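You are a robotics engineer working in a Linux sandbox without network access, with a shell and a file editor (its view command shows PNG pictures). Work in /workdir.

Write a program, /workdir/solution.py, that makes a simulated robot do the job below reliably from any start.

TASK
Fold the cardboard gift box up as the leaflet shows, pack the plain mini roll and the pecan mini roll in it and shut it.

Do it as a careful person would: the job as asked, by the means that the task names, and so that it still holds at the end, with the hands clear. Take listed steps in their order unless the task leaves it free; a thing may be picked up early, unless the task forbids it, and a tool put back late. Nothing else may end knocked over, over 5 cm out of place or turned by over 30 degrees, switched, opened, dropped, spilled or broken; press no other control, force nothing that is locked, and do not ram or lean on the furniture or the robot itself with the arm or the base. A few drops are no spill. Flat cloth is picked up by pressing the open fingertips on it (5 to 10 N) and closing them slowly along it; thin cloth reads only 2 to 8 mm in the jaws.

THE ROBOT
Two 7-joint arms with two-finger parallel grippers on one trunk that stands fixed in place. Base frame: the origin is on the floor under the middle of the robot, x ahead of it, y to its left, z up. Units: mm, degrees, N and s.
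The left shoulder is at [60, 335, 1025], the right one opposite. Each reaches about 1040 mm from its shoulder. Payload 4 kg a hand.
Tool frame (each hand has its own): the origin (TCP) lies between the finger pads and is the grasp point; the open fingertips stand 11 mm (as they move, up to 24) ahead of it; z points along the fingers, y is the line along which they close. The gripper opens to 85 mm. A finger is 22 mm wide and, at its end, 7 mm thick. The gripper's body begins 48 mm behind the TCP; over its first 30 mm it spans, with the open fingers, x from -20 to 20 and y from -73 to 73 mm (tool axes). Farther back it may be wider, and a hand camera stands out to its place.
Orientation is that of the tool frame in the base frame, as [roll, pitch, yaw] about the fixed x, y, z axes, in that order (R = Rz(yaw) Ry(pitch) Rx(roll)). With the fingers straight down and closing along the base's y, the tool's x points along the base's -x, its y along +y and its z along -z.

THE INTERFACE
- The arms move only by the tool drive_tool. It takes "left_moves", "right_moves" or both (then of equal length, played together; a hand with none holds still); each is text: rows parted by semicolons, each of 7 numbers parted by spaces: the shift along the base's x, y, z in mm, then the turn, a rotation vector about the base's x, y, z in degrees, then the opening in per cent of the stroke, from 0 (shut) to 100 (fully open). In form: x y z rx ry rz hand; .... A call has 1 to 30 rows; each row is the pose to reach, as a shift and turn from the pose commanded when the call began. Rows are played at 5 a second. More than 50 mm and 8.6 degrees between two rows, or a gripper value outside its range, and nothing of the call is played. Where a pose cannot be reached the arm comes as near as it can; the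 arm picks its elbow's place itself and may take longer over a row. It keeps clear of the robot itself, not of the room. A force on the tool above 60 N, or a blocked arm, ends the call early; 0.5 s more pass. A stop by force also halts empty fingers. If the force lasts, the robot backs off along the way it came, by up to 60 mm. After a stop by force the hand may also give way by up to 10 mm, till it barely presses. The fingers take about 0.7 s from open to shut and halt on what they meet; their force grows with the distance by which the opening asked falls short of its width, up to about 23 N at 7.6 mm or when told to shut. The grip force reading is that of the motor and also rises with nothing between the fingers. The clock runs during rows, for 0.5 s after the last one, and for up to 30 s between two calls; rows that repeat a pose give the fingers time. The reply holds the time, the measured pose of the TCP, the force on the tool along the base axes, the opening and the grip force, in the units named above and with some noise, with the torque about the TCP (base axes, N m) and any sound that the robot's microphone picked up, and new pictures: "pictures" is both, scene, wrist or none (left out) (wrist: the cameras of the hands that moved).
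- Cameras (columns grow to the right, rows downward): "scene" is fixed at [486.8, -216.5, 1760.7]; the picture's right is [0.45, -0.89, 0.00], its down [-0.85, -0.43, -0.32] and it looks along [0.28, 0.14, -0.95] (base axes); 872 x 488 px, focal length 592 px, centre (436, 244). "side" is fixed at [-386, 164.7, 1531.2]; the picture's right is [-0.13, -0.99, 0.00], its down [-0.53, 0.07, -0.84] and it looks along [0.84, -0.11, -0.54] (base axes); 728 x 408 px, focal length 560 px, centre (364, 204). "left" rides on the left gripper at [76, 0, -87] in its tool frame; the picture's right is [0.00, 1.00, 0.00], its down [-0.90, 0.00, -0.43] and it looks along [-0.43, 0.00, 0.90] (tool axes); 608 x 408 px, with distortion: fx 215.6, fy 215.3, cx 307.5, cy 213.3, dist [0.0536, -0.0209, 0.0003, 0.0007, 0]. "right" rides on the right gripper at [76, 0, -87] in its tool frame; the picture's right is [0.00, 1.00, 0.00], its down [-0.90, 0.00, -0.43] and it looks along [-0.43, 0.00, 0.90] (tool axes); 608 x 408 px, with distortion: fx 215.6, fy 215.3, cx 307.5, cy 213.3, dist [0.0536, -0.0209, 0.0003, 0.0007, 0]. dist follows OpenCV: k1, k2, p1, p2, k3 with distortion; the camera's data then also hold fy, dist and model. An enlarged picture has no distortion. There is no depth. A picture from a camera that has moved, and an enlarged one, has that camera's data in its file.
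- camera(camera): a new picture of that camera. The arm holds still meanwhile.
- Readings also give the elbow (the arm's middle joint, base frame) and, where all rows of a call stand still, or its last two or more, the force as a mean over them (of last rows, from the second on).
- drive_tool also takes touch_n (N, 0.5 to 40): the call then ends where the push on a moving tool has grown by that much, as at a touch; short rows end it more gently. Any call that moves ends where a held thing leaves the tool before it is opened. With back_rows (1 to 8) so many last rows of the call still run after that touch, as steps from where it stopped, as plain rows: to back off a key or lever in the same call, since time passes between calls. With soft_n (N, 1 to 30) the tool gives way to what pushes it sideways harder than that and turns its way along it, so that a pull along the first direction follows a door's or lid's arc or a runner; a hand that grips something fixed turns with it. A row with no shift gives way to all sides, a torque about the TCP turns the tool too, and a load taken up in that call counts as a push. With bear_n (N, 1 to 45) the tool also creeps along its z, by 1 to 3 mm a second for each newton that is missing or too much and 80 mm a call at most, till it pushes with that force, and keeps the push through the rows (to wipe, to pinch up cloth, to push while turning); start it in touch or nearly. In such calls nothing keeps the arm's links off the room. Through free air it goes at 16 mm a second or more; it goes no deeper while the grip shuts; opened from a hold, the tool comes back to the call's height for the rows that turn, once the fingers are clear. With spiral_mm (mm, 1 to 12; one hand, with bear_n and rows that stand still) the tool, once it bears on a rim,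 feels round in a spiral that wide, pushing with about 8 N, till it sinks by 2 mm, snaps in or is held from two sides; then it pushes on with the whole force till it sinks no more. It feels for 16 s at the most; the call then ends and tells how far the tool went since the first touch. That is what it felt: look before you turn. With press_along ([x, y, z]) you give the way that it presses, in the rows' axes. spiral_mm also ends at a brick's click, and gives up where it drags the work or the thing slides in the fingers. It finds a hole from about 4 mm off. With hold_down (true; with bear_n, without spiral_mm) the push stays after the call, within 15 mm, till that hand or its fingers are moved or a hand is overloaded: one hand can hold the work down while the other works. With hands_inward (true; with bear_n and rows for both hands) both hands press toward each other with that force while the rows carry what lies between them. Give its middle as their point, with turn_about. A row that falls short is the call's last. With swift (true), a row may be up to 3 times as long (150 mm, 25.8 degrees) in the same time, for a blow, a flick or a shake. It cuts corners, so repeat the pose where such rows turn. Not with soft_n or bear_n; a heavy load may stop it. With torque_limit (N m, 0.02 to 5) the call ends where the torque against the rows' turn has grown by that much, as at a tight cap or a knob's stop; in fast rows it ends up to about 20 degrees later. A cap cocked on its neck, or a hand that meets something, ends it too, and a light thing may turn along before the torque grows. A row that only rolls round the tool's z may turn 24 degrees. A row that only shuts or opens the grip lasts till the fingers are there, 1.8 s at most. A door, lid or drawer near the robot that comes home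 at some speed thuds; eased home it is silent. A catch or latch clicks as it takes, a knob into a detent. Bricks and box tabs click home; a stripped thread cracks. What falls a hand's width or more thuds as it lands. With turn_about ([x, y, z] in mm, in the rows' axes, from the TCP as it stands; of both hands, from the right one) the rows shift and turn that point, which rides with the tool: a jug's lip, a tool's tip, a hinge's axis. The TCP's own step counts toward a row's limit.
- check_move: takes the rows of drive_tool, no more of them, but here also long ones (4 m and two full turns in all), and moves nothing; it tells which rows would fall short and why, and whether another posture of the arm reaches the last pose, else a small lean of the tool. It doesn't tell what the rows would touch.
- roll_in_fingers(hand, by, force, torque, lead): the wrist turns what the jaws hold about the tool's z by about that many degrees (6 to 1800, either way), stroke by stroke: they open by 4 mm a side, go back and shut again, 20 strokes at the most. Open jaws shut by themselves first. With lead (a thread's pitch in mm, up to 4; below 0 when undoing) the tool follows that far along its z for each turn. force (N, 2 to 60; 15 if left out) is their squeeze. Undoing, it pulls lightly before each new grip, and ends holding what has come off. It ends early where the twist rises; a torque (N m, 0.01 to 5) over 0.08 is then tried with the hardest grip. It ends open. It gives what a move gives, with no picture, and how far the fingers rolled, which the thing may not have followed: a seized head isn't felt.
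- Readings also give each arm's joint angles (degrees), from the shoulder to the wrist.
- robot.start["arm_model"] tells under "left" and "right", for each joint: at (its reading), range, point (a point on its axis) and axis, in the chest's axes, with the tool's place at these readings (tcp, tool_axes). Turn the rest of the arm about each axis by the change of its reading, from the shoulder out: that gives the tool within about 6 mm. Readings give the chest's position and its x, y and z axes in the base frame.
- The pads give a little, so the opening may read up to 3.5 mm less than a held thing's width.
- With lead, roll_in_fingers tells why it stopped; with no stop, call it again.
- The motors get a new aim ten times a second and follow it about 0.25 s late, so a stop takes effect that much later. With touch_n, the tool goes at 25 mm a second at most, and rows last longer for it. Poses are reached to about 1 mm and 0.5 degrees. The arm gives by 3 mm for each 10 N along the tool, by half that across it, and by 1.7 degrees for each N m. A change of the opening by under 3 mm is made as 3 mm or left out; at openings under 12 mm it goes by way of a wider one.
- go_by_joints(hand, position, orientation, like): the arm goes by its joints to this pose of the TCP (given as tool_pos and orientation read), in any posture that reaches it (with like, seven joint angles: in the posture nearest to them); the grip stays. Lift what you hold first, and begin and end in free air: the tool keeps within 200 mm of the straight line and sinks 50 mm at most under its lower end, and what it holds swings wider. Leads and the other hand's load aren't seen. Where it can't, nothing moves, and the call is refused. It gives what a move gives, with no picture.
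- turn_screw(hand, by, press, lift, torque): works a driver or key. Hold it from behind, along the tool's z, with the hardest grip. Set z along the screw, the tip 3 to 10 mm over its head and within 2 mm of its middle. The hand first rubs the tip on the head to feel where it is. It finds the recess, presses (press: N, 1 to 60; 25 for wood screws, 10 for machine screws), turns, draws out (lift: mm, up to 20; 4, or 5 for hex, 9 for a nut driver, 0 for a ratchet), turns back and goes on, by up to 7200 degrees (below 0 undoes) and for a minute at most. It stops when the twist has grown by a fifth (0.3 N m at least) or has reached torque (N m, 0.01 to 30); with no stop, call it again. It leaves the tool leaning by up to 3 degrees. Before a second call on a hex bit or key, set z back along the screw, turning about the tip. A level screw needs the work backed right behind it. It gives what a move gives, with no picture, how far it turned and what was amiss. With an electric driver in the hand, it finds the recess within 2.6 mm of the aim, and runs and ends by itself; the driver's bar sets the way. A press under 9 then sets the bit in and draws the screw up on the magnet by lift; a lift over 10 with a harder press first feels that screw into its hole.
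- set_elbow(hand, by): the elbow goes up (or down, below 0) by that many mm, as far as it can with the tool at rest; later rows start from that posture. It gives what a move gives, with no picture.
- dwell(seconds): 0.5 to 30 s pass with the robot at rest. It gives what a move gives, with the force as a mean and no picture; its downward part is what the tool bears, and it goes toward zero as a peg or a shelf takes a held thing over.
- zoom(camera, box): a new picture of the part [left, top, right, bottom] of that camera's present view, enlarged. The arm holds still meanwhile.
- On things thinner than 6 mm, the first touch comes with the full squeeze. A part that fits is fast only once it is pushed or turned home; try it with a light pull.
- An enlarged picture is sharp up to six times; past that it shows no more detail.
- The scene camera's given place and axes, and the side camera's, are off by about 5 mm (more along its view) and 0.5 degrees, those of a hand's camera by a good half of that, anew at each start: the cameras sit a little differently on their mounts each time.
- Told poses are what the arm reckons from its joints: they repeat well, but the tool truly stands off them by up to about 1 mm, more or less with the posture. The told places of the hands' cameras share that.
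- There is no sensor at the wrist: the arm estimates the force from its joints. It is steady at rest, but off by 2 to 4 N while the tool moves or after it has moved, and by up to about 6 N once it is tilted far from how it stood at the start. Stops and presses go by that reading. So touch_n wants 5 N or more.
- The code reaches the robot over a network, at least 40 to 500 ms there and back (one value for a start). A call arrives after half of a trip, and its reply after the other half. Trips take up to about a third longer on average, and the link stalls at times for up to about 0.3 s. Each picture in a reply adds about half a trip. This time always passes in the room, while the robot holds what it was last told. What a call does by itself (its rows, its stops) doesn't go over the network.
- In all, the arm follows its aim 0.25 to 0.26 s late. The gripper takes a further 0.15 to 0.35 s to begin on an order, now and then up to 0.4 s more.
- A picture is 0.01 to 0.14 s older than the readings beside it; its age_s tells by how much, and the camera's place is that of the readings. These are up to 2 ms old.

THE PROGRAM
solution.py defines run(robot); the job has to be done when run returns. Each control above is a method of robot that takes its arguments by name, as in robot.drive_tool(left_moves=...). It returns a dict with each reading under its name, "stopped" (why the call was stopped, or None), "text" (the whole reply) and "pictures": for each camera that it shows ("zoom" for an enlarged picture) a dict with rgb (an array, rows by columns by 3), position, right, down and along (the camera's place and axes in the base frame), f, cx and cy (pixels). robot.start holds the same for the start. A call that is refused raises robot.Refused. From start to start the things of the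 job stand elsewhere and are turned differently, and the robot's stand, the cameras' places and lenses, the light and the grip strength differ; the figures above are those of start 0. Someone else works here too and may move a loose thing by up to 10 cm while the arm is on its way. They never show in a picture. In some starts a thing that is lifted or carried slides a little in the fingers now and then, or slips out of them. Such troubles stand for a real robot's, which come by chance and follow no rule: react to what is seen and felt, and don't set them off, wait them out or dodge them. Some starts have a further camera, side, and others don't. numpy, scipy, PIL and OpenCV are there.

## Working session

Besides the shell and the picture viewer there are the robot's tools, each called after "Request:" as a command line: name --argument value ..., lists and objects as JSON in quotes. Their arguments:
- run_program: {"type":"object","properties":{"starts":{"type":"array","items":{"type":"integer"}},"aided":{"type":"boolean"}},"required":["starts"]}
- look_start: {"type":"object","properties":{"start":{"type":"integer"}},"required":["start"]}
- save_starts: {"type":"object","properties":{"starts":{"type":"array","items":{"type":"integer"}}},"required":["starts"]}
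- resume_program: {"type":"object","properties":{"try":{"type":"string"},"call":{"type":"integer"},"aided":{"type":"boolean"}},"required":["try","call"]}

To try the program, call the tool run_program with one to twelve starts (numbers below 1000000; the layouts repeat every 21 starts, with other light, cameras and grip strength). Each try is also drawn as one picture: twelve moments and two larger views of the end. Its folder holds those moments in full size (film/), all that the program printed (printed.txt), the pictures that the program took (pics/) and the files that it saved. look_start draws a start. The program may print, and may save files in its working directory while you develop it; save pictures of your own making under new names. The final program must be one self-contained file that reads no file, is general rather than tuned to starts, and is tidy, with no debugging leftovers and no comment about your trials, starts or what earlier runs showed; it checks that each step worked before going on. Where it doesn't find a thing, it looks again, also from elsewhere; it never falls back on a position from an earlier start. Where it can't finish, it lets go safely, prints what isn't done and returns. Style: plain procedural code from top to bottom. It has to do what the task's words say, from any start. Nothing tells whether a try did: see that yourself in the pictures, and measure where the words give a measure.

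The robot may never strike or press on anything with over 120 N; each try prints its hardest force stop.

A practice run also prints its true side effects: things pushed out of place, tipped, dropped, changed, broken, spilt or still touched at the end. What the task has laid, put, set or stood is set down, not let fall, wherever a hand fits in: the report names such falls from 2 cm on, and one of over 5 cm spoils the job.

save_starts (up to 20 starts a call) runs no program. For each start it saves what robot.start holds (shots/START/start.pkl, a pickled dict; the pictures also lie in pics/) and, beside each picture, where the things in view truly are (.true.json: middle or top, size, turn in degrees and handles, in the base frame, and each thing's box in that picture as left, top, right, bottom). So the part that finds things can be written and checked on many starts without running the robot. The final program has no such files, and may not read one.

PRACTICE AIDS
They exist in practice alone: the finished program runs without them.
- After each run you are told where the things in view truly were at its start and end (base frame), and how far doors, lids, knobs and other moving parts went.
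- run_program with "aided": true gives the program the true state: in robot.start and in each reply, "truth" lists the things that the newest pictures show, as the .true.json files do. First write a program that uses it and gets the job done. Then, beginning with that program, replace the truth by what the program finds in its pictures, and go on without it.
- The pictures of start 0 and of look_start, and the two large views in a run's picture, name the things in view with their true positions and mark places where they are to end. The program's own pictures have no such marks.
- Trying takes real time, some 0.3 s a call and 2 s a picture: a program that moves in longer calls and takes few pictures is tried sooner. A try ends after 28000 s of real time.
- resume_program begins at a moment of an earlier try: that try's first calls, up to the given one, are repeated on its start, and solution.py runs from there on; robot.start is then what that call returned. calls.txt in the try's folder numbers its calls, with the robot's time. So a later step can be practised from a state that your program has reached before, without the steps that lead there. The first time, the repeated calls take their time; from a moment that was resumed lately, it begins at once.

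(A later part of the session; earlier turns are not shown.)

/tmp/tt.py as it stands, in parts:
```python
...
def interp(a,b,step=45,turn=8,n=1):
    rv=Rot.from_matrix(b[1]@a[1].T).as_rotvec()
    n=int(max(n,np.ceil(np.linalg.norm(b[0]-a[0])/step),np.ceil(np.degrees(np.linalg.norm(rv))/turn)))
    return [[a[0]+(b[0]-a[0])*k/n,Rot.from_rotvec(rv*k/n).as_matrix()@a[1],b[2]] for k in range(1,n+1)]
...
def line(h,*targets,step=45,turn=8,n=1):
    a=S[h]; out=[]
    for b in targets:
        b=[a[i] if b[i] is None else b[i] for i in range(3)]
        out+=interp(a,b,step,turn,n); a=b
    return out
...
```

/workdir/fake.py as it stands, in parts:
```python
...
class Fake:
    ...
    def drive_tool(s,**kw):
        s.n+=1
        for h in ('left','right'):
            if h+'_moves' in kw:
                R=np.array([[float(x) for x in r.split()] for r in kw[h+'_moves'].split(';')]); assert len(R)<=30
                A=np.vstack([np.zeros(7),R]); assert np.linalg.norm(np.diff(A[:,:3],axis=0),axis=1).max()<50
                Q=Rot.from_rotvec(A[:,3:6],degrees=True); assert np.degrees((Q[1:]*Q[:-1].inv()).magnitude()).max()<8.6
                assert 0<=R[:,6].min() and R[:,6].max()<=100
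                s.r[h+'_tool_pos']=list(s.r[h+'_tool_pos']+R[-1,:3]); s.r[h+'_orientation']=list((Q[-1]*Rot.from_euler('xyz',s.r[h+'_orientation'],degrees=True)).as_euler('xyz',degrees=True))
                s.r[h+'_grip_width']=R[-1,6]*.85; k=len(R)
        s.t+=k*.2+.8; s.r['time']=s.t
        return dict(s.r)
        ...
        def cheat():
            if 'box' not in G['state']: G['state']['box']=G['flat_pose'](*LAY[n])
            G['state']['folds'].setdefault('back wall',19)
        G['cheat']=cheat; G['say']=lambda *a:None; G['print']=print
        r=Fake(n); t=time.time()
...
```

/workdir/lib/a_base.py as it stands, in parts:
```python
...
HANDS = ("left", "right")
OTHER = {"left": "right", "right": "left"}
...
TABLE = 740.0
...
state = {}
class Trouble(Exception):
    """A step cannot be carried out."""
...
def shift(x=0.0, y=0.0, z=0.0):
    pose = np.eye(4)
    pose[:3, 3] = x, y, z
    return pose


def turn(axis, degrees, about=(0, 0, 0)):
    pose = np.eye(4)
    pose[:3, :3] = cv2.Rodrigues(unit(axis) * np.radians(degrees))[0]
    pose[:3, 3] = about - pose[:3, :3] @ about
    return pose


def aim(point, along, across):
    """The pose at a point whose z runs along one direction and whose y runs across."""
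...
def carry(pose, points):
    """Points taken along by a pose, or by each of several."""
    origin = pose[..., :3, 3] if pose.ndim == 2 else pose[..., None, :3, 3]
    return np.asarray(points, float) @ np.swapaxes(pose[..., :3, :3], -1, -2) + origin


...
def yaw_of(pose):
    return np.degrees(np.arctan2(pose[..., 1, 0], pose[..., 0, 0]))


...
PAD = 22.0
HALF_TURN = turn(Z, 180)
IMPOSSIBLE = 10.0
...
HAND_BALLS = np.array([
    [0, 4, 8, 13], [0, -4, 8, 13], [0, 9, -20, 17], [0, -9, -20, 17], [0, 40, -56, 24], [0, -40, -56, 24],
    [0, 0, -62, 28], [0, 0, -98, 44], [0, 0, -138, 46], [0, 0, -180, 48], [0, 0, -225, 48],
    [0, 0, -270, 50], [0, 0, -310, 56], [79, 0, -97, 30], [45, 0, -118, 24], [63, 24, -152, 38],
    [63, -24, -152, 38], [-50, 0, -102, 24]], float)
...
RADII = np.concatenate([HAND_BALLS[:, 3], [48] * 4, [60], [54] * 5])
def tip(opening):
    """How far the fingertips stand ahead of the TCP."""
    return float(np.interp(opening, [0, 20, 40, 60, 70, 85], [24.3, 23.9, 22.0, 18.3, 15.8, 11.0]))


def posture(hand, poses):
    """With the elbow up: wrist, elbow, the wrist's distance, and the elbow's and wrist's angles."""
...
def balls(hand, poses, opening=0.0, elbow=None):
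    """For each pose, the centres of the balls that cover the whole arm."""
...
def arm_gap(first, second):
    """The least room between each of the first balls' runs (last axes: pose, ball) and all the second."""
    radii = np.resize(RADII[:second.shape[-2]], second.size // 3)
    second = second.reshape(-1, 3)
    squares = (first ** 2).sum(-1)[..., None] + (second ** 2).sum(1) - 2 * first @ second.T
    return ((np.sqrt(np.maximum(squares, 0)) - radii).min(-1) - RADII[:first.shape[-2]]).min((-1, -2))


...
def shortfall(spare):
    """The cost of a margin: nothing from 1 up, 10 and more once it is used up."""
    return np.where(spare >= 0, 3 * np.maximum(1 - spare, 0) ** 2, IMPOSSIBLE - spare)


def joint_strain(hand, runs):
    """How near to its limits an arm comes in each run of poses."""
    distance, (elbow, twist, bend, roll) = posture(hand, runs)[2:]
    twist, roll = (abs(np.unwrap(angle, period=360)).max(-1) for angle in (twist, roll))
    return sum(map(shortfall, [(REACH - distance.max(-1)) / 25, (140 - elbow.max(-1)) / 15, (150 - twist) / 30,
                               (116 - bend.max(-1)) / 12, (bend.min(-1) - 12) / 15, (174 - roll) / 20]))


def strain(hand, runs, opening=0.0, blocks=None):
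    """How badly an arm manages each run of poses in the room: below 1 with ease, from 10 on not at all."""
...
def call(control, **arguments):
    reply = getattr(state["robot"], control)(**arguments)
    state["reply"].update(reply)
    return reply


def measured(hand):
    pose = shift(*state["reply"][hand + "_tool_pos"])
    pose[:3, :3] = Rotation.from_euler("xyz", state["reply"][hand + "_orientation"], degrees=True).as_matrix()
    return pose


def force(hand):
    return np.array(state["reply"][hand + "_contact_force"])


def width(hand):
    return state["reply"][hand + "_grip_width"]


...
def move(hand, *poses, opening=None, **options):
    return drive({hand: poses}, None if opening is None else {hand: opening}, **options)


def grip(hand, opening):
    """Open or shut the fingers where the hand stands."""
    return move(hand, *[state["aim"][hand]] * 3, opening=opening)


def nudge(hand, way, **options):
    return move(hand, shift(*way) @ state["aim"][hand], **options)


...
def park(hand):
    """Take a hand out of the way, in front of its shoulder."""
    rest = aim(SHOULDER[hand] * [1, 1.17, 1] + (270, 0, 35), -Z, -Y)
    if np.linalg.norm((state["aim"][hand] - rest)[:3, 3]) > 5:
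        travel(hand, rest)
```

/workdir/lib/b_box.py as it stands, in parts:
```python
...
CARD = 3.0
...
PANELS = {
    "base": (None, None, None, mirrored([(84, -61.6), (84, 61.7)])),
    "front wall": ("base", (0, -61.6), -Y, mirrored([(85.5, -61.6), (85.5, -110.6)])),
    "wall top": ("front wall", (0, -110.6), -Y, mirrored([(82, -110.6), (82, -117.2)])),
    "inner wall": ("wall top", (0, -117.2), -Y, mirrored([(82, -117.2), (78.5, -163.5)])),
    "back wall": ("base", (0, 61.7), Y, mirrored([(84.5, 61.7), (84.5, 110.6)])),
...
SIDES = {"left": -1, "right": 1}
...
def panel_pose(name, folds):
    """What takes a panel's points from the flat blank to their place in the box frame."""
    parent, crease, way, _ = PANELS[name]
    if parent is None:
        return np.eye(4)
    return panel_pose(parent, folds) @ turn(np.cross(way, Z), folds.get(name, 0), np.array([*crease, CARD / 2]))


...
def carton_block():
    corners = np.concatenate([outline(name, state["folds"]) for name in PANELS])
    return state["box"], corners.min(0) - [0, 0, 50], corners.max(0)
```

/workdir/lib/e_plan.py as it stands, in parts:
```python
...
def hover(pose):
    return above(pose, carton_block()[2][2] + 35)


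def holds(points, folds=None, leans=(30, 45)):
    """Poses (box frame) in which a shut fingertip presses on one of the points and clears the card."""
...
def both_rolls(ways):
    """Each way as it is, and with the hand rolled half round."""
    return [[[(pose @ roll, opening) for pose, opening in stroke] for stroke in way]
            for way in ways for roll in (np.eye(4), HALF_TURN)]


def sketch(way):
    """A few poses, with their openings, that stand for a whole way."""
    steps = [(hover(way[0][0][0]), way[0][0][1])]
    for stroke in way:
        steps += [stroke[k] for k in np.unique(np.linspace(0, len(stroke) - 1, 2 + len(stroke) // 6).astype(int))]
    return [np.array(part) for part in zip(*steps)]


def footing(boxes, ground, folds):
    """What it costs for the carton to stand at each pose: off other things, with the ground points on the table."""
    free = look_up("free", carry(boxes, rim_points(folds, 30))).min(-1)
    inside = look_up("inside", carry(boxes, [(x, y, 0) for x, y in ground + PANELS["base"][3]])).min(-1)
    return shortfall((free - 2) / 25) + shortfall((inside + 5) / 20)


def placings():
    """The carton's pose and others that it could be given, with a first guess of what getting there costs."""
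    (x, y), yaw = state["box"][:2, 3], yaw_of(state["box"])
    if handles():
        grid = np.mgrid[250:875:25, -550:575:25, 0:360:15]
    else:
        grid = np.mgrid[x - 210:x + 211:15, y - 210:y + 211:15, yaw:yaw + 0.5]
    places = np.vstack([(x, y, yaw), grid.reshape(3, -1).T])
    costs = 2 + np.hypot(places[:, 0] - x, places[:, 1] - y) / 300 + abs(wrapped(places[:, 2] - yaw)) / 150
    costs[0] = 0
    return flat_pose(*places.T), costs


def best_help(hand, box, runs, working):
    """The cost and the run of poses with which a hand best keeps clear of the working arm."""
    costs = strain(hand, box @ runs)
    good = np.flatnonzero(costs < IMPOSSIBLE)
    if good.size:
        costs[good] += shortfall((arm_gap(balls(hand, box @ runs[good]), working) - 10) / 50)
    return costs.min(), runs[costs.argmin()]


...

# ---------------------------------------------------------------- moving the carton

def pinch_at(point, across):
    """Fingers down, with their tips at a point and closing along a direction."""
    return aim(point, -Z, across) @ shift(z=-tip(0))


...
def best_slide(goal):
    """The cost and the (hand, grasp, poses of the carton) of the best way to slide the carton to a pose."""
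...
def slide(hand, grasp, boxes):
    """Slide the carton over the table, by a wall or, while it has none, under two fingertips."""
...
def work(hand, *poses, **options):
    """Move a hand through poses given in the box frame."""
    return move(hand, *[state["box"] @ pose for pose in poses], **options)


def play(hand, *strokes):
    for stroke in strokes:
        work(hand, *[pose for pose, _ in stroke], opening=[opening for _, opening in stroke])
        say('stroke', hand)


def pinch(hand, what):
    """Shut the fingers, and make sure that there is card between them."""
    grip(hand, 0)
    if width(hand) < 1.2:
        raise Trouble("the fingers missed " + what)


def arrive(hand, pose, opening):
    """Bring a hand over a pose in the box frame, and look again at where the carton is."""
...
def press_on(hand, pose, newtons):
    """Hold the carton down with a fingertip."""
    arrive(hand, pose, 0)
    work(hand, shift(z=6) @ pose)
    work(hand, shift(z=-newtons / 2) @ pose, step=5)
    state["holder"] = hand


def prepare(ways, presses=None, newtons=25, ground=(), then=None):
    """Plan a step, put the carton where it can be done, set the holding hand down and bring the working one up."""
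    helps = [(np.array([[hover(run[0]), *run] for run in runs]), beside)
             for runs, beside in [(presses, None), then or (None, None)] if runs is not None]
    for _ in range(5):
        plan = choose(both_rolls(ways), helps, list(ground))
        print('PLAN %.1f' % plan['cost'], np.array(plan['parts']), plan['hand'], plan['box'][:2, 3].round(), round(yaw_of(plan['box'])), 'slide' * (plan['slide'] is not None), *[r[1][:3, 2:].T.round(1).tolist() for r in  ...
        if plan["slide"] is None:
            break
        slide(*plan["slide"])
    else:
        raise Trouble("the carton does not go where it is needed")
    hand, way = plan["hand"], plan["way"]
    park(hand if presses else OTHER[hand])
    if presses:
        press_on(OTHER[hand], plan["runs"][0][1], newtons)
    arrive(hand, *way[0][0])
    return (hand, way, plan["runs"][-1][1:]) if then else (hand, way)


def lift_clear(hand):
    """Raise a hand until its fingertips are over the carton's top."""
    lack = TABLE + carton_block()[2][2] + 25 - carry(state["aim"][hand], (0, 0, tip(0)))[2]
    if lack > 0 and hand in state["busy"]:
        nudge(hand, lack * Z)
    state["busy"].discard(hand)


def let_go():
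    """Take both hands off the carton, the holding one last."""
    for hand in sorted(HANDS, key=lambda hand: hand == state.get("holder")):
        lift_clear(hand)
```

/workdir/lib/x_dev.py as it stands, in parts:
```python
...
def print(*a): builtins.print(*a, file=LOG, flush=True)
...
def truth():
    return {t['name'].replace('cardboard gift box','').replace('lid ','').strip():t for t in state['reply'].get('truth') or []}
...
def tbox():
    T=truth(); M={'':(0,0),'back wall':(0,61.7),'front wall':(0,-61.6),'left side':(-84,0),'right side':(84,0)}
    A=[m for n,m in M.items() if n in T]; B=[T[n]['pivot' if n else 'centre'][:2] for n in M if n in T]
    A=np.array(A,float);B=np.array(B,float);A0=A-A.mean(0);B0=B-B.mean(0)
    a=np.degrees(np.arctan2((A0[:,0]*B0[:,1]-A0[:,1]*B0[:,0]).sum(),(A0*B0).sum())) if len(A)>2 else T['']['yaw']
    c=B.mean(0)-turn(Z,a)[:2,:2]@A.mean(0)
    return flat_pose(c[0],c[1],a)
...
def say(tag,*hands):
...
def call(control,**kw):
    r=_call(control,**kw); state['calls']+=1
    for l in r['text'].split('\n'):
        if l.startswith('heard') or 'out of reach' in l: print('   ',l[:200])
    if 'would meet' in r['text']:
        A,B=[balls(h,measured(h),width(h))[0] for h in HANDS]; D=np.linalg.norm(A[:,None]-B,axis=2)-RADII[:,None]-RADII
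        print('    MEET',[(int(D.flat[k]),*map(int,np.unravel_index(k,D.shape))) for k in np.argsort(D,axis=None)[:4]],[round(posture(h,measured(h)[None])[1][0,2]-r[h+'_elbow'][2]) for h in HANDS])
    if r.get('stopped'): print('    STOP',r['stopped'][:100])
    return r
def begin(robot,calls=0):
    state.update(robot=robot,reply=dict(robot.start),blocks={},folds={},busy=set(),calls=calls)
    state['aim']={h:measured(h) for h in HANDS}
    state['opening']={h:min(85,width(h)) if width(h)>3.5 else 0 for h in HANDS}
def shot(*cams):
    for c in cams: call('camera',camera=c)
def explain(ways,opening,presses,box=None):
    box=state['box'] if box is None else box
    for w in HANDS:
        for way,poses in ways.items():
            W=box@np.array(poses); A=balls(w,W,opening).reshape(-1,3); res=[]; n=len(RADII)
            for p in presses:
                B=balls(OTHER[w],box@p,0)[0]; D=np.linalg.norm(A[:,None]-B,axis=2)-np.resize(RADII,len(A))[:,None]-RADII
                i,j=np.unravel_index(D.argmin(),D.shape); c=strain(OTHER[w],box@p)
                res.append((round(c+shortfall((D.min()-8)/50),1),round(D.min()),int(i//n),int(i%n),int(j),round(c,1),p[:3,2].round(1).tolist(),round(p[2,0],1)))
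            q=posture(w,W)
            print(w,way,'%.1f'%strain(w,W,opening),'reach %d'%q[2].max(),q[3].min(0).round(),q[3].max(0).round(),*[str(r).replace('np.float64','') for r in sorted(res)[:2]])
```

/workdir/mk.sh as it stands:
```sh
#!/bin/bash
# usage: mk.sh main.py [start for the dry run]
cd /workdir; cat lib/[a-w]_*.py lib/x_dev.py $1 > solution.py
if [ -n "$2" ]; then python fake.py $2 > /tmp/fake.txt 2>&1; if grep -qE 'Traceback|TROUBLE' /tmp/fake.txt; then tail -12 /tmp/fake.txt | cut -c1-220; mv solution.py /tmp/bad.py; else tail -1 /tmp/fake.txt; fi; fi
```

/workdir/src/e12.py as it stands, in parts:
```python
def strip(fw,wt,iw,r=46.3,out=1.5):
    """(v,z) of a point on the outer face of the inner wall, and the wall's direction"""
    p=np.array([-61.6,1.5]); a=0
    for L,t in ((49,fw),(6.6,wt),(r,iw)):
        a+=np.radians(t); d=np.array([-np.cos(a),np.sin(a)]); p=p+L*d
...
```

```bash
cd /workdir && cat > lib/f_ops.py <<'EOF'


# ---------------------------------------------------------------- folding
# Folded card springs back by about two fifths, so each panel is bent past its place and kept there a while.

def jaws(outer, inner, z):
    """Fingers down, with the faces of their pads at two places along the box and their tips at a height."""
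    return aim((0, (outer + inner) / 2, z + tip(inner - outer)), -Z, Y), inner - outer


def placed(pose, strokes):
    return [[(pose @ part, opening) for part, opening in stroke] for stroke in strokes]


def raise_side(side):
    """Lift a side off the table by its edge with one pad, and bend it over."""
    name, s, length, peak = side + " side", SIDES[side], 49.3, 156

    def pad_at(reach, height, opening=70):
        pose = shift(s * (84 + reach), 0, height) @ turn(Y, 3.5 * s) @ aim((0, 0, 0), -Z, s * X)
        return pose @ shift(0, -opening / 2, -tip(opening)), opening

    def pad_on(angle, opening=70, back=0):
        cos, sin = np.cos(np.radians(angle)), np.sin(np.radians(angle))
        radius = length if angle < 90 else length - 11
        below = np.interp(angle, [30, 60, 80], [4, 8, 11]) if angle < 90 else 0
        return pad_at(radius * cos + 1.5 * sin - 1 + back, 1.5 + radius * sin - 1.5 * cos - below, opening)

    start = state["folds"].get(name, 0)
    hand, (down, up, upright, over, away) = prepare([[
        [pad_at(length + 5, 6), pad_at(length + 5, -1.5), pad_at(length, -1.5)] if start < 35
        else [pad_on(min(start, 80), back=12)],
        [pad_on(angle) for angle in np.linspace(np.clip(start, 47, 75), 75, 4)],
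        [pad_on(angle) for angle in (87, 95, 102)],
        [pad_on(104, opening) for opening in np.linspace(65, 15, 11)]
        + [pad_on(angle, 15) for angle in np.linspace(110, peak, 6)],
        [pad_on(angle, 15) for angle in np.linspace(peak, 100, 4)] + [pad_at(1, length + 8, 15)]]],
        holds([(-45 * s, 0, CARD), (-25 * s, 45, CARD), (-25 * s, -45, CARD)]), 28, [(145 * s, 15), (145 * s, -15)])
    box, anchor = state["box"], measured(OTHER[hand])[:2, 3]
    play(hand, down[:1])
    if start < 35:
        work(hand, *[pose for pose, _ in down[1:]], step=4)
        inward = -s * box[:3, 0]
        rises = [0, 0, 0, 0, 0, 2, *np.arange(4, 0.65 * length, 3)]
        move(hand, *[shift(z=rise) @ state["aim"][hand] for rise in rises], bear_n=15, press_along=inward.tolist())
        say('bear', hand)
        state["aim"][hand] = shift(*(4 * inward)) @ state["aim"][hand]
    for stroke in (up, upright, over):
        state["box"] = shift(*(measured(OTHER[hand])[:2, 3] - anchor)) @ box
        play(hand, stroke)
        if stroke is not over:
            state["aim"][hand] = measured(hand)
    call("dwell", seconds=5)
    play(hand, away)
    state["folds"][name] = 89


def fold_ear(side, end):
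    """Pinch an ear and turn it in."""
    s, e = SIDES[side], 1 if end == "back" else -1
    crease = np.array([84 * s, 58.2 * e, 0])

    def on_ear(angle, opening=0, outward=0):
        return turn(Z * s * e, angle, crease) @ pinch_at(crease + (outward * s, 36 * e, 33), X), opening

    hand, (close, over, back) = prepare([[
        [on_ear(0, *step) for step in np.linspace((56, 14), (12, 1), 7)] + [on_ear(0, 12)],
        [on_ear(angle) for angle in np.linspace(0, 150, 20)],
        [on_ear(angle) for angle in np.linspace(150, 88, 9)] + [on_ear(88, 24)] * 3]],
        holds([(0, -130 * e, CARD), (-30 * s, -20 * e, CARD)]), 20, [(0, -130 * e)])
    play(hand, close)
    pinch(hand, "the ear")
    play(hand, over)
    call("dwell", seconds=4)
    play(hand, back)
    state["folds"]["%s %s ear" % (side, end)] = 88


# The two long strips: the way they lie, and how far their last crease and their edge are from the base.
STRIPS = {"front wall": (np.eye(4), 55.6, 101.9), "back wall": (HALF_TURN, 162.1, 204.3)}
STRIP_FOOT = np.array([0, -61.6, CARD / 2])


def start_strip(wall):
    """Take the tray by its other end and tip it, so that the table bends a strip up far enough to get under it."""
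    side, _, length = STRIPS[wall]
    places = (-48, 48) if wall == "front wall" else (0, -35, 35)
    ways = [placed(side, [[(pinch_at((x, 58, 22), Y), 34)],
                          [(turn(X, angle, STRIP_FOOT * [1, 1, 0]) @ pinch_at((x, 58, 22), Y), 0)
                           for angle in np.linspace(0, 50, 10)]]) for x in places]
    ground = [tuple(carry(side, (x, -55 - length, 0))[:2]) for x in (-40, 40)]
    hand, (down, tipping) = prepare(ways, ground=ground)
    play(hand, down)
    pinch(hand, "the tray")
    play(hand, tipping)
    call("dwell", seconds=4)
    play(hand, tipping[::-1] + down * 3)
    state["folds"][wall] = 20


def stand_up(wall, depth):
    """Strokes that push a strip upright with one pad and pinch it, so far below its edge."""
    side, _, length = STRIPS[wall]

    def behind_edge(angle, back=0):
        y, z = -60.6 - back - length * np.cos(np.radians(angle)), length * np.sin(np.radians(angle))
        pose, opening = jaws(y, y + 70, z - 15)
        return turn(X, np.interp(angle, (20, 60), (30, 0)), np.array([0, y, z])) @ pose, opening

    start = state["folds"][wall]
    return placed(side, [
        [behind_edge(start, 24)] + [behind_edge(angle) for angle in np.linspace(start, 89, 12)],
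        [jaws(-63.1, -63.1 + gap, length - below) for gap, below in np.linspace((65, 16), (15, 24), 6)]
        + [jaws(-63.1, -48.1, length - below) for below in np.linspace(24, depth, 4)]
        + [(jaws(-61.6, -61.6, length - depth)[0], 15)]])


def crease_end(wall, low, tilt):
    """Stand a strip up, pinch its last panel and bend that in by swinging the strip out under it."""
    side, radius, length = STRIPS[wall]
    hinge = STRIP_FOOT + radius * Z

    def pinched(angle, lean, opening=0):
        way = carry(turn(X, 90 - angle, STRIP_FOOT), hinge) - hinge
        return shift(*way) @ turn(X, -lean, hinge) @ jaws(-61.6, -61.6, length - 28)[0], opening

    way = stand_up(wall, 28) + placed(side, [
        [pinched(*step) for step in np.linspace((90, 0), (low, tilt), 14)],
        [pinched(*step) for step in np.linspace((low, tilt), (44, tilt - 20), 5)] + [pinched(44, tilt - 20, 48)] * 3])
    hand, (up, close, over, back) = prepare([way], holds([carry(side, (x, 40, CARD)) for x in (0, -35, 35)]), 28)
    play(hand, up, close)
    pinch(hand, "the " + wall)
    play(hand, over)
    call("dwell", seconds=4)
    play(hand, back)
    nudge(hand, -34 * state["aim"][hand][:3, 2])
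    state["folds"].update({wall: 44, "inner wall" if wall == "front wall" else "flap": tilt + 24})


def lock_front():
    """Roll the inner wall over the ears between the jaws, and press on the wall's top till its tabs click home."""
    def on_face(front, top, inner, radius, outer=None):
        folds = {"front wall": front, "wall top": top, "inner wall": inner}
        point = carry(panel_pose("inner wall", folds), (0, -117.2 - radius, 0))
        face = point[1] + 1 - 3.5 * (1 + np.clip((180 - front - top - inner) / 20, -1, 1))
        return jaws(face - 48 if outer is None else outer, face, point[2])

    start = state["folds"]["front wall"]
    way = [[on_face(start - 14, 0, 44, 33)] + [on_face(front, 3, 50, 33) for front in np.linspace(start, 90, 6)],
           [on_face(90, *step) for step in np.linspace((5, 60, 33), (11, 95, 36), 5)],
           [on_face(90, *step) for step in np.linspace((12, 103, 37, -72), (13, 135, 42, -63), 7)],
           [jaws(-63, -63 + gap, z) for gap, z in np.linspace((24, 17), (14, 13), 4)] + [(jaws(-57, -57, 12)[0], 0)] * 4,
           [(jaws(-58, -58, z)[0], 0) for z in (10, 8, 6, 4, 6, 8, 10)]]
    locked = {"front wall": 90, "wall top": 86, "inner wall": 94}
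    hand, way, (top,) = prepare([placed(shift(x), way) for x in (40, -40)], holds([(0, 42, CARD)]), 30,
                                then=(holds([(x, -58, 55) for x in (-55, 55)], locked), -1))
    play(hand, *way)
    state["folds"].update(locked)
    lift_clear(OTHER[hand])
    grip(hand, 13)
    press_on(OTHER[hand], top, 30)
    say('press', OTHER[hand], hand)
    for _ in range(5):
        nudge(OTHER[hand], -4 * Z, step=1)
        grip(hand, 0)
        say('shut', OTHER[hand], hand)
        grip(hand, 13)
        say('loose', OTHER[hand], hand)
        if state["clicks"] >= 2 or force(OTHER[hand])[2] > 40:
            break
    grip(hand, 30)


def fold_wing(side):
    """One hand stands the lid up and clamps it while the other pushes a wing in."""
    s = SIDES[side]

    def pushing(angle, lean, clear=0):
        cos, sin = np.cos(np.radians(angle)), np.sin(np.radians(angle))
        normal, pose = np.array([s * sin, cos, 0]), turn(Y, s * lean) @ aim((0, 0, 0), -Z, Y)
        clear += CARD / 2 + abs(normal @ pose[:3, :2]) @ (PAD / 2, 7)
        point = np.array([79.5 * s, 61.7, 124]) + 27 * np.array([s * cos, -sin, 0]) + clear * normal
        return shift(*point) @ pose @ shift(z=-tip(0))

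    pushes = [[pose @ roll for pose in [pushing(0, lean, 14)] + [pushing(angle, lean) for angle in np.linspace(0, 158, 14)]]
              for lean in (30, 45) for roll in (np.eye(4), HALF_TURN)]
    way = stand_up("back wall", 60)
    clamp = way[-1][-1][0]
    way.append([(turn(X, -angle, STRIP_FOOT * [1, -1, 1]) @ clamp, 0) for angle in np.linspace(0, 34, 6)])
    hand, (up, close, back), push = prepare([way], holds([(x, -22, CARD) for x in (0, 40 * s)]), 24, then=(pushes, 1))
    play(hand, up, close)
    pinch(hand, "the lid")
    nudge(hand, -4 * Z)
    state["folds"]["back wall"] = 90
    lift_clear(OTHER[hand])
    arrive(OTHER[hand], push[0], 0)
    work(OTHER[hand], *push[:7]); say('mid', OTHER[hand], hand)
    work(OTHER[hand], *push[7:])
    call("dwell", seconds=5); say('peak', OTHER[hand], hand)
    work(OTHER[hand], *push[:6:-1])
    state["folds"][side + " wing"] = 92
    lift_clear(OTHER[hand])
    park(OTHER[hand])
    play(hand, back + [(back[-1][0], 44)] * 3)
    nudge(hand, -72 * state["aim"][hand][:3, 2])
    state["folds"]["back wall"] = 51


def shut_lid():
    """Push the lid over with a fingertip, tuck its flap in behind the front wall and press it home."""
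    def finger(panel, back, lid, flap, radius, off=0):
        pose = panel_pose(panel, {"back wall": back, "lid": lid, "flap": flap})
        point = carry(pose, (0, PANELS[panel][1][1] + radius, -off))
        return pinch_at(point + np.clip(-3 * pose[1, 2], -1, 1) * PAD / 2 * Y, X), 0

    def behind_ridge(back, off=0):
        return shift(0, off, -12) @ finger("lid", back, 0, 0, 115)[0], 0

    start = state["folds"]["back wall"]
    way = [[behind_ridge(start, 22)] + [behind_ridge(back) for back in np.linspace(start, 88, 10)],
           [finger("lid", 90, *step) for step in np.linspace((8, 0, 100), (60, 0, 112), 10)],
           [finger("flap", 90, *step) for step in np.linspace((60, 62, 2), (58, 78, 20), 6)],
           [finger("flap", 88, *step) for step in np.linspace((60, 78, 20), (66, 108, 22), 8)],
           [finger("flap", 88, *step) for step in np.linspace((66, 108, 22), (77, 101, 22), 6)],
           [finger("flap", 88, 77, 101, radius, 9) for radius in (20, 5, -14)]
           + [finger("lid", 88, lid, 0, 100) for lid in (68, 72, 76)],
           [finger("lid", 90, lid, 0, 100) for lid in np.linspace(78, 90, 6)],
           [finger("lid", 90, 90, 0, 100, off) for off in (-2, -4, -6, -6, -6, -6, -3, 0, 4, 10)]]
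    corners = [[shift(78 * s, -63, 52) @ turn(Y, s * aside) @ turn(X, ahead) @ aim((-7 * s, -7, tip(0)), -Z, X) @ roll]
               for s in (-1, 1) for aside in (18, 28) for ahead in (15, 25) for roll in (np.eye(4), HALF_TURN)]
    hand, way = prepare([placed(shift(x), way) for x in (30, -30)], corners, 14)
    play(hand, *way)
    state["folds"].update({"back wall": 90, "lid": 90, "flap": 90})
EOF
python - <<'EOF'
s=open('/workdir/lib/a_base.py').read()
s=s.replace('''    state["reply"].update(reply)
''','''    state["reply"].update(reply)
    state["clicks"] += sum(line.count("click") for line in reply["text"].splitlines() if line.startswith("heard"))
''')
open('/workdir/lib/a_base.py','w').write(s)
s=open('/workdir/lib/x_dev.py').read()
s=s[:s.index("def explain")]
s=s.replace("A,B=[balls(h,measured(h),width(h))[0] for h in HANDS]","A,B=[balls(h,measured(h),width(h)) for h in HANDS]").replace("posture(h,measured(h)[None])[1][0,2]","posture(h,measured(h))[1][2]")
s=s.replace("busy=set(),calls=calls)","busy=set(),calls=calls,clicks=0)")
open('/workdir/lib/x_dev.py','w').write(s)
EOF
cat > lib/y_cheat.py <<'EOF'
def glance(hand):
    call('camera',camera=hand); old=state['box']
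    if '' in truth(): state['box']=tbox()
    return True
def inspect():
    shot('scene'); cheat(); say('seen')
def room(n):
    import pickle
    state.update(pickle.load(open('/workdir/my/rooms.pkl','rb'))[n])
STEPS=[(raise_side,'left'),(raise_side,'right'),(fold_ear,'left','front'),(fold_ear,'right','front'),(fold_ear,'left','back'),(fold_ear,'right','back'),
 (start_strip,'front wall'),(crease_end,'front wall',20,20),(lock_front,),(start_strip,'back wall'),(fold_wing,'left'),(fold_wing,'right'),(crease_end,'back wall',22,35),(shut_lid,)]
def steps(a,b=99):
    for k,(f,*args) in list(enumerate(STEPS))[a:b]:
        print('==',k,f.__name__,*args); f(*args); let_go(); inspect()
EOF
sed -i 's#lib/x_dev.py#lib/x_dev.py lib/y_cheat.py#' mk.sh
python - <<'EOF'
s=open('/workdir/fake.py').read()
s=s.replace("            G['state']['folds'].setdefault('back wall',19)\n","")
s=s.replace("G['cheat']=cheat;","G['cheat']=cheat; G['N']=n;")
s=s.replace("s.r[h+'_grip_width']=R[-1,6]*.85","s.r[h+'_grip_width']=max(3,R[-1,6]*.85)")
open('/workdir/fake.py','w').write(s)
EOF
cat > src/e27.py <<'EOF'
def run(robot):
    begin(robot); cheat(); room(N)
    steps(0)
EOF
./mk.sh src/e27.py 9; cut -c1-170 /tmp/fake.txt
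```

```text
== 3 fold_ear right front
PLAN 0.0 [0. 0. 0.] right [ 525. -175.] -30  [[-0.0, -0.5, -0.9], [0.0, 132.6, 29.5]]
== 4 fold_ear left back
PLAN 0.0 [0. 0. 0.] left [ 525. -175.] -30  [[-0.4, 0.6, -0.7], [4.7, -138.1, 28.0]]
== 5 fold_ear right back
PLAN 2.4 [2.2 0.  0.2] right [ 475. -150.] -30 slide [[0.7, -0.0, -0.7], [-9.4, -130.0, 28.0]]
PLAN 0.2 [0.  0.  0.2] right [ 475. -150.] -30  [[0.7, -0.0, -0.7], [-9.4, -130.0, 28.0]]
== 6 start_strip front wall
PLAN 0.1 [0.  0.1] right [ 475. -150.] -30 
== 7 crease_end front wall 20 20
TROUBLE there is no place where the hands can do this
start 9 calls 124 sim 265 cpu 17.3
== 0 raise_side left
PLAN 1.0 [0. 0. 1.] left [ 453. -201.] -28  [[-0.4, 0.6, -0.7], [29.7, -53.1, 28.0]]
== 1 raise_side right
PLAN 2.7 [0.  0.  2.7] right [ 453. -201.] -28  [[0.2, -0.4, -0.9], [-26.3, 47.3, 29.5]]
== 2 fold_ear left front
PLAN 2.3 [2.3 0.  0. ] right [ 525. -175.] -30 slide [[-0.0, -0.7, -0.7], [0.0, 139.4, 28.0]]
PLAN 0.0 [0. 0. 0.] right [ 525. -175.] -30  [[-0.0, -0.7, -0.7], [0.0, 139.4, 28.0]]
== 3 fold_ear right front
PLAN 0.0 [0. 0. 0.] right [ 525. -175.] -30  [[-0.0, -0.5, -0.9], [0.0, 132.6, 29.5]]
== 4 fold_ear left back
PLAN 0.0 [0. 0. 0.] left [ 525. -175.] -30  [[-0.4, 0.6, -0.7], [4.7, -138.1, 28.0]]
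== 5 fold_ear right back
PLAN 2.4 [2.2 0.  0.2] right [ 475. -150.] -30 slide [[0.7, -0.0, -0.7], [-9.4, -130.0, 28.0]]
PLAN 0.2 [0.  0.  0.2] right [ 475. -150.] -30  [[0.7, -0.0, -0.7], [-9.4, -130.0, 28.0]]
== 6 start_strip front wall
PLAN 0.1 [0.  0.1] right [ 475. -150.] -30 
== 7 crease_end front wall 20 20
TROUBLE there is no place where the hands can do this
start 9 calls 124 sim 265 cpu 17.3
```

```bash
cd /workdir && cat >> lib/y_cheat.py <<'EOF'
_choose=choose
def choose(ways,helps,ground):
    try: return _choose(ways,helps,ground)
    except Trouble:
        for k,way in enumerate(ways):
            poses,op=sketch(way)
            for runs,beside in helps:
                st=(poses,op) if beside is None else way[beside][-1]
                W=balls('left',st[0],st[1])[...,:18,:]; H=balls('right',runs)[...,:18,:]
                g=arm_gap(H,W); j=g.argmax(); D=np.linalg.norm(W.reshape(-1,18,1,1,3)-H[j],axis=-1)-RADII[:18,None,None]-RADII[:18]
                print('way',k,'hand gap',np.sort(g)[-3:],'at',tuple(map(int,np.unravel_index(D.argmin(),D.shape))),runs[j][1][:3,2],len(runs))
        raise
EOF
./mk.sh src/e27.py 9 >/dev/null; grep "hand gap" /tmp/fake.txt
```

```text
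way 0 hand gap [-18.5 -18.5 -17.7] at (4, 4, 1, 17) [-0.  -0.5 -0.9] 31
way 1 hand gap [-18.5 -18.5 -17.7] at (4, 5, 1, 17) [-0.  -0.5 -0.9] 31
```

```bash
cd /workdir && python - <<'EOF'
s=open('lib/f_ops.py').read()
s=s.replace("jaws(y, y + 70, z - 15)","jaws(y, y + 42, z - 15)").replace("np.linspace((65, 16), (15, 24), 6)","np.linspace((38, 16), (15, 24), 4)")
s=s.replace('''    hand, (up, close, over, back) = prepare([way], holds([carry(side, (x, 40, CARD)) for x in (0, -35, 35)]), 28)
''','''    points = [(0, 48, CARD), (0, 55, CARD)] if wall == "front wall" else [(x, -22, CARD) for x in (0, -40, 40)]
    hand, (up, close, over, back) = prepare([placed(shift(x), way) for x in (-25, 25)], holds(points), 28)
''')
s=s.replace("holds([(0, 42, CARD)])","holds([(0, 48, CARD), (0, 55, CARD)])")
open('lib/f_ops.py','w').write(s)
EOF
./mk.sh src/e27.py 9 >/dev/null; sed -n '/== 7/,$p' /tmp/fake.txt | cut -c1-170
```

```text
== 7 crease_end front wall 20 20
PLAN 1.8 [0.  1.6 0.2] right [ 475. -150.] -30  [[-0.0, -0.7, -0.7], [0.0, 64.4, 28.0]]
== 8 lock_front
PLAN 3.6 [0.  0.  0.9 2.8] right [ 475. -150.] -30  [[-0.0, -0.7, -0.7], [0.0, 64.4, 28.0]] [[0.7, -0.0, -0.7], [-64.4, -58.0, 80.0]]
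== 9 start_strip back wall
PLAN 0.0 [0. 0.] left [ 475. -150.] -30 
== 10 fold_wing left
PLAN 4.6 [0.  0.  2.8 1.8] left [ 475. -150.] -30  [[0.5, -0.0, -0.9], [-42.6, -22.0, 29.5]] [[0.7, 0.0, -0.7], [-123.7, 84.2, 141.2]]
== 11 fold_wing right
PLAN 7.1 [2.6 0.5 2.1 1.8] left [425. -50.] -60 slide [[-0.4, 0.3, -0.9], [42.3, -23.3, 29.5]] [[-0.7, 0.0, -0.7], [123.7, 84.2, 141.2]]
PLAN 4.4 [0.  0.5 2.1 1.8] left [425. -50.] -60  [[-0.4, 0.3, -0.9], [42.3, -23.3, 29.5]] [[-0.7, 0.0, -0.7], [123.7, 84.2, 141.2]]
== 12 crease_end back wall 22 35
way 0 hand gap [-7.7 -3.9 -0.7] at (4, 15, 0, 17) [ 0.   0.5 -0.9] 50
way 1 hand gap [1.4 4.7 5.7] at (11, 12, 0, 17) [-0.4  0.3 -0.9] 50
way 2 hand gap [1.4 4.7 5.7] at (11, 12, 0, 17) [ 0.4  0.2 -0.9] 50
way 3 hand gap [-7.7 -3.9 -0.7] at (4, 16, 0, 17) [ 0.   0.5 -0.9] 50
TROUBLE there is no place where the hands can do this
start 9 calls 250 sim 517 cpu 97.0
```

```bash
cd /workdir && python - <<'EOF'
s=open('lib/e_plan.py').read()
a=s.index("def best_help("); b=s.index("# ---------------------------------------------------------------- moving the carton")
s=s[:a]+'''def crowding(hand, runs, poses, openings, count=None):
    """What it costs for the other arm to be at each of its runs of poses while a hand is at its own."""
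    gaps = arm_gap(balls(OTHER[hand], runs)[..., :count, :], balls(hand, poses, openings)[..., :count, :])
    return shortfall((gaps - 8) / 50)


def best_help(hand, box, runs, beside, first):
    """The cost and the run of poses with which the other hand best helps a hand that is at some poses."""
    costs = strain(OTHER[hand], box @ runs)
    good = costs < IMPOSSIBLE
    if good.any():
        costs[good] += crowding(hand, box @ runs[good, first:], box @ beside[0], beside[1])
    return costs.min(), runs[costs.argmin(), 1:]


def choose(ways, presses, then, ground):
    """The cheapest plan: where the carton stands and how it gets there, who works, which way, and who helps how."""
    boxes, costs = placings()
    costs += footing(boxes, ground, state["folds"])
    boxes, costs = boxes[costs < IMPOSSIBLE], costs[costs < IMPOSSIBLE]
    sketches, helps, options = [sketch(way) for way in ways], [[] for _ in ways], []
    for k, way in enumerate(ways):
        floor = 0
        for runs, beside, first in [(presses, sketches[k], 1)] * bool(presses) + [
                (runs, way[stroke][-1], 0) for runs, stroke in then]:
            runs = np.array([[hover(run[0]), *run] for run in runs])
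            tight = crowding("left", runs[:, first:], *beside, len(HAND_BALLS))
            helps[k].append((runs[tight < IMPOSSIBLE], beside, first))
            floor += tight.min()
        for hand in HANDS:
            bounds = costs + floor + joint_strain(hand, boxes[:, None] @ sketches[k][0])
            options += [(bounds[n], n, hand, k) for n in np.flatnonzero(bounds < IMPOSSIBLE)]
    best, slides = {"cost": IMPOSSIBLE + 4}, {}
    for bound, n, hand, k in sorted(options)[:8000]:
        if bound >= best["cost"] - 0.5:
            break
        parts, chosen = [costs[n], strain(hand, boxes[n] @ sketches[k][0], sketches[k][1])], []
        for task in helps[k]:
            if max(parts) < IMPOSSIBLE and sum(parts) < best["cost"]:
                cost, run = best_help(hand, boxes[n], *task)
                parts.append(cost)
                chosen.append(run)
        if max(parts) < IMPOSSIBLE and sum(parts) < best["cost"]:
            if n not in slides:
                slides[n] = (0, None) if np.allclose(boxes[n], state["box"]) else best_slide(boxes[n])
            if slides[n][0] < IMPOSSIBLE and sum(parts) + slides[n][0] < best["cost"]:
                best = {"cost": sum(parts) + slides[n][0], "slide": slides[n][1], "hand": hand, "way": ways[k],
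                        "runs": chosen, "box": boxes[n], "parts": parts}
    if "hand" not in best:
        raise Trouble("there is no place where the hands can do this")
    return best


'''+s[b:]
a=s.index("def prepare(")
s=s[:a]+'''def prepare(ways, presses=(), newtons=0, ground=(), then=()):
    """Plan a step, put the carton where it can be done, set the holding hand down and bring the working one up.

    Each of then is a choice of runs for the other hand, and the stroke after which it makes one of them.
    """
    for _ in range(5):
        plan = choose(both_rolls(ways), presses, then, list(ground))
        print('PLAN %.1f' % plan['cost'], np.array(plan['parts']), plan['hand'], plan['box'][:2, 3].round(), round(float(yaw_of(plan['box']))), 'slide' * (plan['slide'] is not None), *[r[0][:3, 2:].T.round(1).tolist() for r in plan['runs']])
        if plan["slide"] is None:
            break
        slide(*plan["slide"])
    else:
        raise Trouble("the carton does not go where it is needed")
    hand, way = plan["hand"], plan["way"]
    park(hand if presses else OTHER[hand])
    if presses:
        press_on(OTHER[hand], plan["runs"][0][0], newtons)
    arrive(hand, *way[0][0])
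    return hand, way, *plan["runs"][1:]


def withdraw(hand):
    """Raise a hand until its fingertips are over the carton's top, and park it."""
    lack = TABLE + carton_block()[2][2] + 25 - carry(state["aim"][hand], (0, 0, tip(0)))[2]
    if lack > 0 and hand in state["busy"]:
        nudge(hand, lack * Z)
    state["busy"].discard(hand)
    park(hand)


def let_go():
    """Take both hands off the carton, the holding one last."""
    for hand in sorted(HANDS, key=lambda hand: (hand not in state["busy"], hand == state.get("holder"))):
        withdraw(hand)
'''
open('lib/e_plan.py','w').write(s)
s=open('lib/f_ops.py').read()
s=s.replace("then=(holds([(x, -58, 55) for x in (-55, 55)], locked), -1))","then=[(holds([(x, -58, 55) for x in (-55, 55)], locked), -1)])").replace("then=(pushes, 1))","then=[(pushes, 1)])")
s=s.replace("    lift_clear(OTHER[hand])\n    park(OTHER[hand])\n","    withdraw(OTHER[hand])\n").replace("lift_clear(OTHER[hand])","withdraw(OTHER[hand])")
open('lib/f_ops.py','w').write(s)
s=open('lib/y_cheat.py').read()
s=s[:s.index("_choose=choose")]
open('lib/y_cheat.py','w').write(s)
EOF
./mk.sh src/e27.py 9 >/dev/null; sed -n '/== 10/,$p' /tmp/fake.txt | cut -c1-170
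```

```text
== 10 fold_wing left
PLAN 1.7 [0.  0.  0.1 1.6] left [ 500. -175.] -30  [[0.5, -0.0, -0.9], [-42.6, -22.0, 29.5]] [[0.7, 0.0, -0.7], [-123.7, 84.2, 141.2]]
== 11 fold_wing right
PLAN 5.1 [3.1 0.  0.1 1.6] right [ 500. -175.] 165 slide [[0.0, 0.5, -0.9], [40.0, -24.6, 29.5]] [[-0.7, 0.0, -0.7], [123.7, 84.2, 141.2]]
PLAN 1.7 [0.  0.  0.1 1.6] right [ 500. -175.] 165  [[0.0, 0.5, -0.9], [40.0, -24.6, 29.5]] [[-0.7, 0.0, -0.7], [123.7, 84.2, 141.2]]
== 12 crease_end back wall 22 35
PLAN 0.0 [0. 0. 0.] right [ 500. -175.] 165  [[-0.4, -0.2, -0.9], [42.3, -20.7, 29.5]]
== 13 shut_lid
PLAN 3.9 [2.1 0.  1.8] right [ 500. -175.] 150 slide [[-0.4, 0.4, -0.8], [80.8, -79.6, 72.1]]
PLAN 1.8 [0.  0.  1.8] right [ 500. -175.] 150  [[-0.4, 0.4, -0.8], [80.8, -79.6, 72.1]]
start 9 calls 341 sim 719 cpu 11.5
```

```bash
cd /workdir && cat > all.sh <<'EOF'
#!/bin/bash
# dry run of solution.py on layouts; compact summary
cd /workdir; L=${@:-$(seq 0 20)}
echo $L | tr ' ' '\n' | OMP_NUM_THREADS=1 OPENBLAS_NUM_THREADS=1 xargs -P2 -I{} sh -c 'python fake.py {} > /tmp/f{}.txt 2>&1'
python - $L <<'PY'
import sys,re
for n in sys.argv[1:]:
    out=[];T=open(f'/tmp/f{n}.txt').read()
    for b in T.split('== ')[1:]:
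        P=[l for l in b.split('\n') if l.startswith('PLAN')]
        out.append('%s%s%s'%('*'*(len(P)-1),P[-1].split()[1].split('.')[0],re.search('left|right',P[-1])[0][0]) if P else '--')
    print(n,' '.join(out),'|',' '.join(l[:90] for l in T.split('\n') if re.match('TROUBLE|.*Error',l)),T.strip().split('\n')[-1].split('calls')[-1])
PY
EOF
chmod +x all.sh; time ./all.sh
```

```text
0 1l 1l 1r 1r 1l 1l 1r 1r 3r 1l *1l *1l 0l 1l |   321 sim 668 cpu 9.5
1 *0r 0l 0r 0l 0l 0l 1r *0r *3r 0l *2l *1l 0l 1l |   356 sim 755 cpu 11.6
2 *0r 2l 0l 0l 0l 0l *0r *0r 4l 0l 1l *1l 0l *2l |   350 sim 754 cpu 13.0
3 *0l 0l 0l 0l 1l 0l 0l 0l 2l 1l *1l *1r 0r 1r |   329 sim 710 cpu 10.1
4 *0l 0l 0l 0l 0r 0r 0l 1l 2l 0r *2l *1l 0l 1l |   331 sim 697 cpu 10.1
5 2l 0l *0l 0l 2l *0r 0l 0l 2l 0l *1l *1r 0r 1r |   339 sim 722 cpu 11.5
6 0l *1l 0l 0l 0l 0r 0l 2r 3l *0r *1l *1l 0l 1l |   347 sim 717 cpu 11.3
7 *0l 2l 0l 0r 0l 0l 0r 2r 4r 0r *1l *2l 0l 1l |   325 sim 696 cpu 10.5
8 0l 0l 0l 0l 2l *0l 0l 0l 2l 0l *1l *1r 0r 1r |   332 sim 714 cpu 11.7
9 0l 0r *0r 0r 0l *0r 0r 0r 2r 0l 1l *1r 0r *1r |   341 sim 719 cpu 12.3
10 3l *0l 0l 0l 0l 1l 0l *0r 4l 0l 1l *1l 0l 1l |   335 sim 725 cpu 12.1
11 0r 2l 1r 0l 0r *0r 0l 2l *2l 0r *1r *1l 0l 2l |   341 sim 709 cpu 12.9
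12 0l 0l 0r 1l 0l 0l *0r *0r 3r 0l *2l *1l 0l 1l |   347 sim 719 cpu 10.4
13 *0r 1l 0r *0l 0l 0l 0r 0r 2r 0l 2l *1l 0l 1l |   330 sim 705 cpu 10.6
14 *0l 0l 0l 0r 0l 0l 0r 2r 4r *0r *1l *1l 0l 1l |   329 sim 700 cpu 12.0
15 0l 2l 0l 0l *0l 0l 0l 0l 2l 0l *1l *3l 0l *1l |   349 sim 760 cpu 13.4
16 *0l 1r 0l 0l 0l 0l 0l *0l 2l *0l *1l *1l 0l 2l |   345 sim 737 cpu 12.5
17 0r 0l 0r 0l 0l 0l *0r *0r *2r 0l 1l *1l 0l 1l |   346 sim 718 cpu 11.3
18 0l 0l 0l 1l 0l 0l 0r *0r 3r 0l 2l *1l 0l 1l |   320 sim 687 cpu 11.3
19 *2l 2l 1l *0l *0l 0l *0l *2l 4l *0l *1l -- | TROUBLE there is no place where the hands can do this  302 sim 640 cpu 14.6
20 *2l 1l *0l 0l 0l 0l 0l *0r 3l | TROUBLE no free way for the right hand  192 sim 425 cpu 7.9
real	2m6.311s
user	3m34.765s
sys	0m29.099s
```

```bash
cd /workdir && sed -i 's/    costs = 2 + np.hypot(places/    costs = (2 if handles() else 4) + np.hypot(places/' lib/e_plan.py && python - <<'EOF'
s=open('/workdir/lib/y_cheat.py').read()
s=s.replace("""        print('==',k,f.__name__,*args); f(*args); let_go(); inspect()
""","""        print('==',k,f.__name__,*args,'#%d'%state['calls'])
        try: f(*args); let_go(); inspect()
        except Trouble as e: print('TROUBLE',e); return
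""")
open('/workdir/lib/y_cheat.py','w').write(s)
EOF
sed -i 's/room(N)/room(9)/' src/e27.py; ./mk.sh src/e27.py 9
```

```text
start 9 calls 341 sim 719 cpu 10.9
```

Request:
run_program --starts '[9]' --aided true

```text
start 9: the program ran to its end; ended at 531 s after 270 calls; force stops 0; side effects: gift box lid is still touched; gift box flap is still touched; picture: runs/055_start9/film.png
truly, at the start (base frame, mm): cardboard gift box middle [453.0, -201.0, 741.0], turned -28.0 degrees; plain mini roll middle [692.0, -737.0, 767.0], turned 148.0 degrees; cardboard gift box inside top [453.0, -199.0, 743.0], turned -28.0 degrees; pecan mini roll middle [557.0, -652.0, 767.0], turned 148.0 degrees; cardboard gift box left back ear middle [397.0, -74.0, 741.0], turned to 0.0 degrees (shut 90.0, open 0.0); cardboard gift box left lid wing middle [446.0, -5.0, 741.0], turned to 0.0 degrees (shut 90.0, open 0.0); cardboard gift box left side middle [356.0, -150.0, 741.0], turned to 0.0 degrees (shut 90.0, open 0.0); cardboard gift box back wall middle [493.0, -124.0, 741.0], turned to -0.0 degrees (shut 90.0, open 0.0); cardboard gift box lid middle [531.0, -53.0, 741.0], turned to -0.0 degrees (shut 90.0, open 0.0); cardboard gift box lid flap middle [566.0, 15.0, 741.0], turned to 0.0 degrees (shut 90.0, open 0.0); cardboard gift box inner wall middle [387.0, -326.0, 741.0], turned to -0.0 degrees (shut 90.0, open 0.0); cardboard gift box left front ear middle [316.0, -227.0, 741.0], turned to -0.0 degrees (shut 90.0, open 0.0); cardboard gift box wall top middle [399.0, -302.0, 741.0], turned to -0.0 degrees (shut 90.0, open 0.0); cardboard gift box right lid wing middle [618.0, -95.0, 741.0], turned to 0.0 degrees (shut 90.0, open 0.0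); cardboard gift box front wall middle [412.0, -277.0, 741.0], turned to -0.0 degrees (shut 90.0, open 0.0); cardboard gift box right back ear middle [588.0, -175.0, 741.0], turned to 0.0 degrees (shut 90.0, open 0.0)
truly, at the end (base frame, mm): cardboard gift box middle [496.0, -183.0, 741.0], turned -30.0 degrees; plain mini roll middle [692.0, -737.0, 767.0], turned 148.0 degrees; cardboard gift box inside top [497.0, -181.0, 743.0], turned -30.0 degrees; pecan mini roll middle [557.0, -652.0, 767.0], turned 148.0 degrees; cardboard gift box lid flap middle [529.0, -127.0, 923.0], turned to -0.6 degrees (shut 90.0, open 0.0); cardboard gift box lid middle [529.0, -127.0, 847.0], turned to 4.5 degrees (shut 90.0, open 0.0); cardboard gift box right lid wing middle [613.0, -176.0, 850.0], turned to 0.1 degrees (shut 90.0, open 0.0); cardboard gift box left lid wing middle [445.0, -78.0, 850.0], turned to 0.5 degrees (shut 90.0, open 0.0); cardboard gift box back wall middle [528.0, -128.0, 766.0], turned to 85.6 degrees (shut 90.0, open 0.0); cardboard gift box right back ear middle [575.0, -161.0, 766.0], turned to 89.2 degrees (shut 90.0, open 0.0); cardboard gift box left back ear middle [477.0, -104.0, 766.0], turned to 89.2 degrees (shut 90.0, open 0.0); cardboard gift box wall top middle [467.0, -233.0, 791.0], turned to 83.5 degrees (shut 90.0, open 0.0); cardboard gift box right side middle [569.0, -225.0, 766.0], turned to 88.9 degrees (shut 90.0, open 0.0); cardboard gift box left side middle [423.0, -140.0, 766.0], turned to 88.9 degrees (shut 90.0, open 0.0); cardboard gift box inner wall middle [469.0, -230.0, 767.0], turned to 95.6 degrees (shut 90.0, open 0.0); cardboard gift box front wall middle [465.0, -236.0, 766.0], turned to 89.4 degrees (shut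 90.0, open 0.0)
truly, parts that move: cardboard gift box left back ear turns from 90 (shut) to 0 (open) degrees: 0 at the start, -27.9 to 150 on the way, 89.2 at the end; cardboard gift box left lid wing turns from 90 (shut) to 0 (open) degrees: 0 at the start, 0 to 0.5 on the way, 0.5 at the end; cardboard gift box left side turns from 90 (shut) to 0 (open) degrees: 0 at the start, 0 to 146.8 on the way, 88.9 at the end; cardboard gift box back wall turns from 90 (shut) to 0 (open) degrees: -0 at the start, -1 to 87.3 on the way, 85.6 at the end; cardboard gift box lid turns from 90 (shut) to 0 (open) degrees: -0 at the start, -0.6 to 10.4 on the way, 4.5 at the end; cardboard gift box lid flap turns from 90 (shut) to 0 (open) degrees: 0 at the start, -1.4 to 2.4 on the way, -0.6 at the end; cardboard gift box inner wall turns from 90 (shut) to 0 (open) degrees: -0 at the start, -0.4 to 126.7 on the way, 95.6 at the end; cardboard gift box left front ear turns from 90 (shut) to 0 (open) degrees: -0 at the start, -27.9 to 150.1 on the way, 89.6 at the end
```

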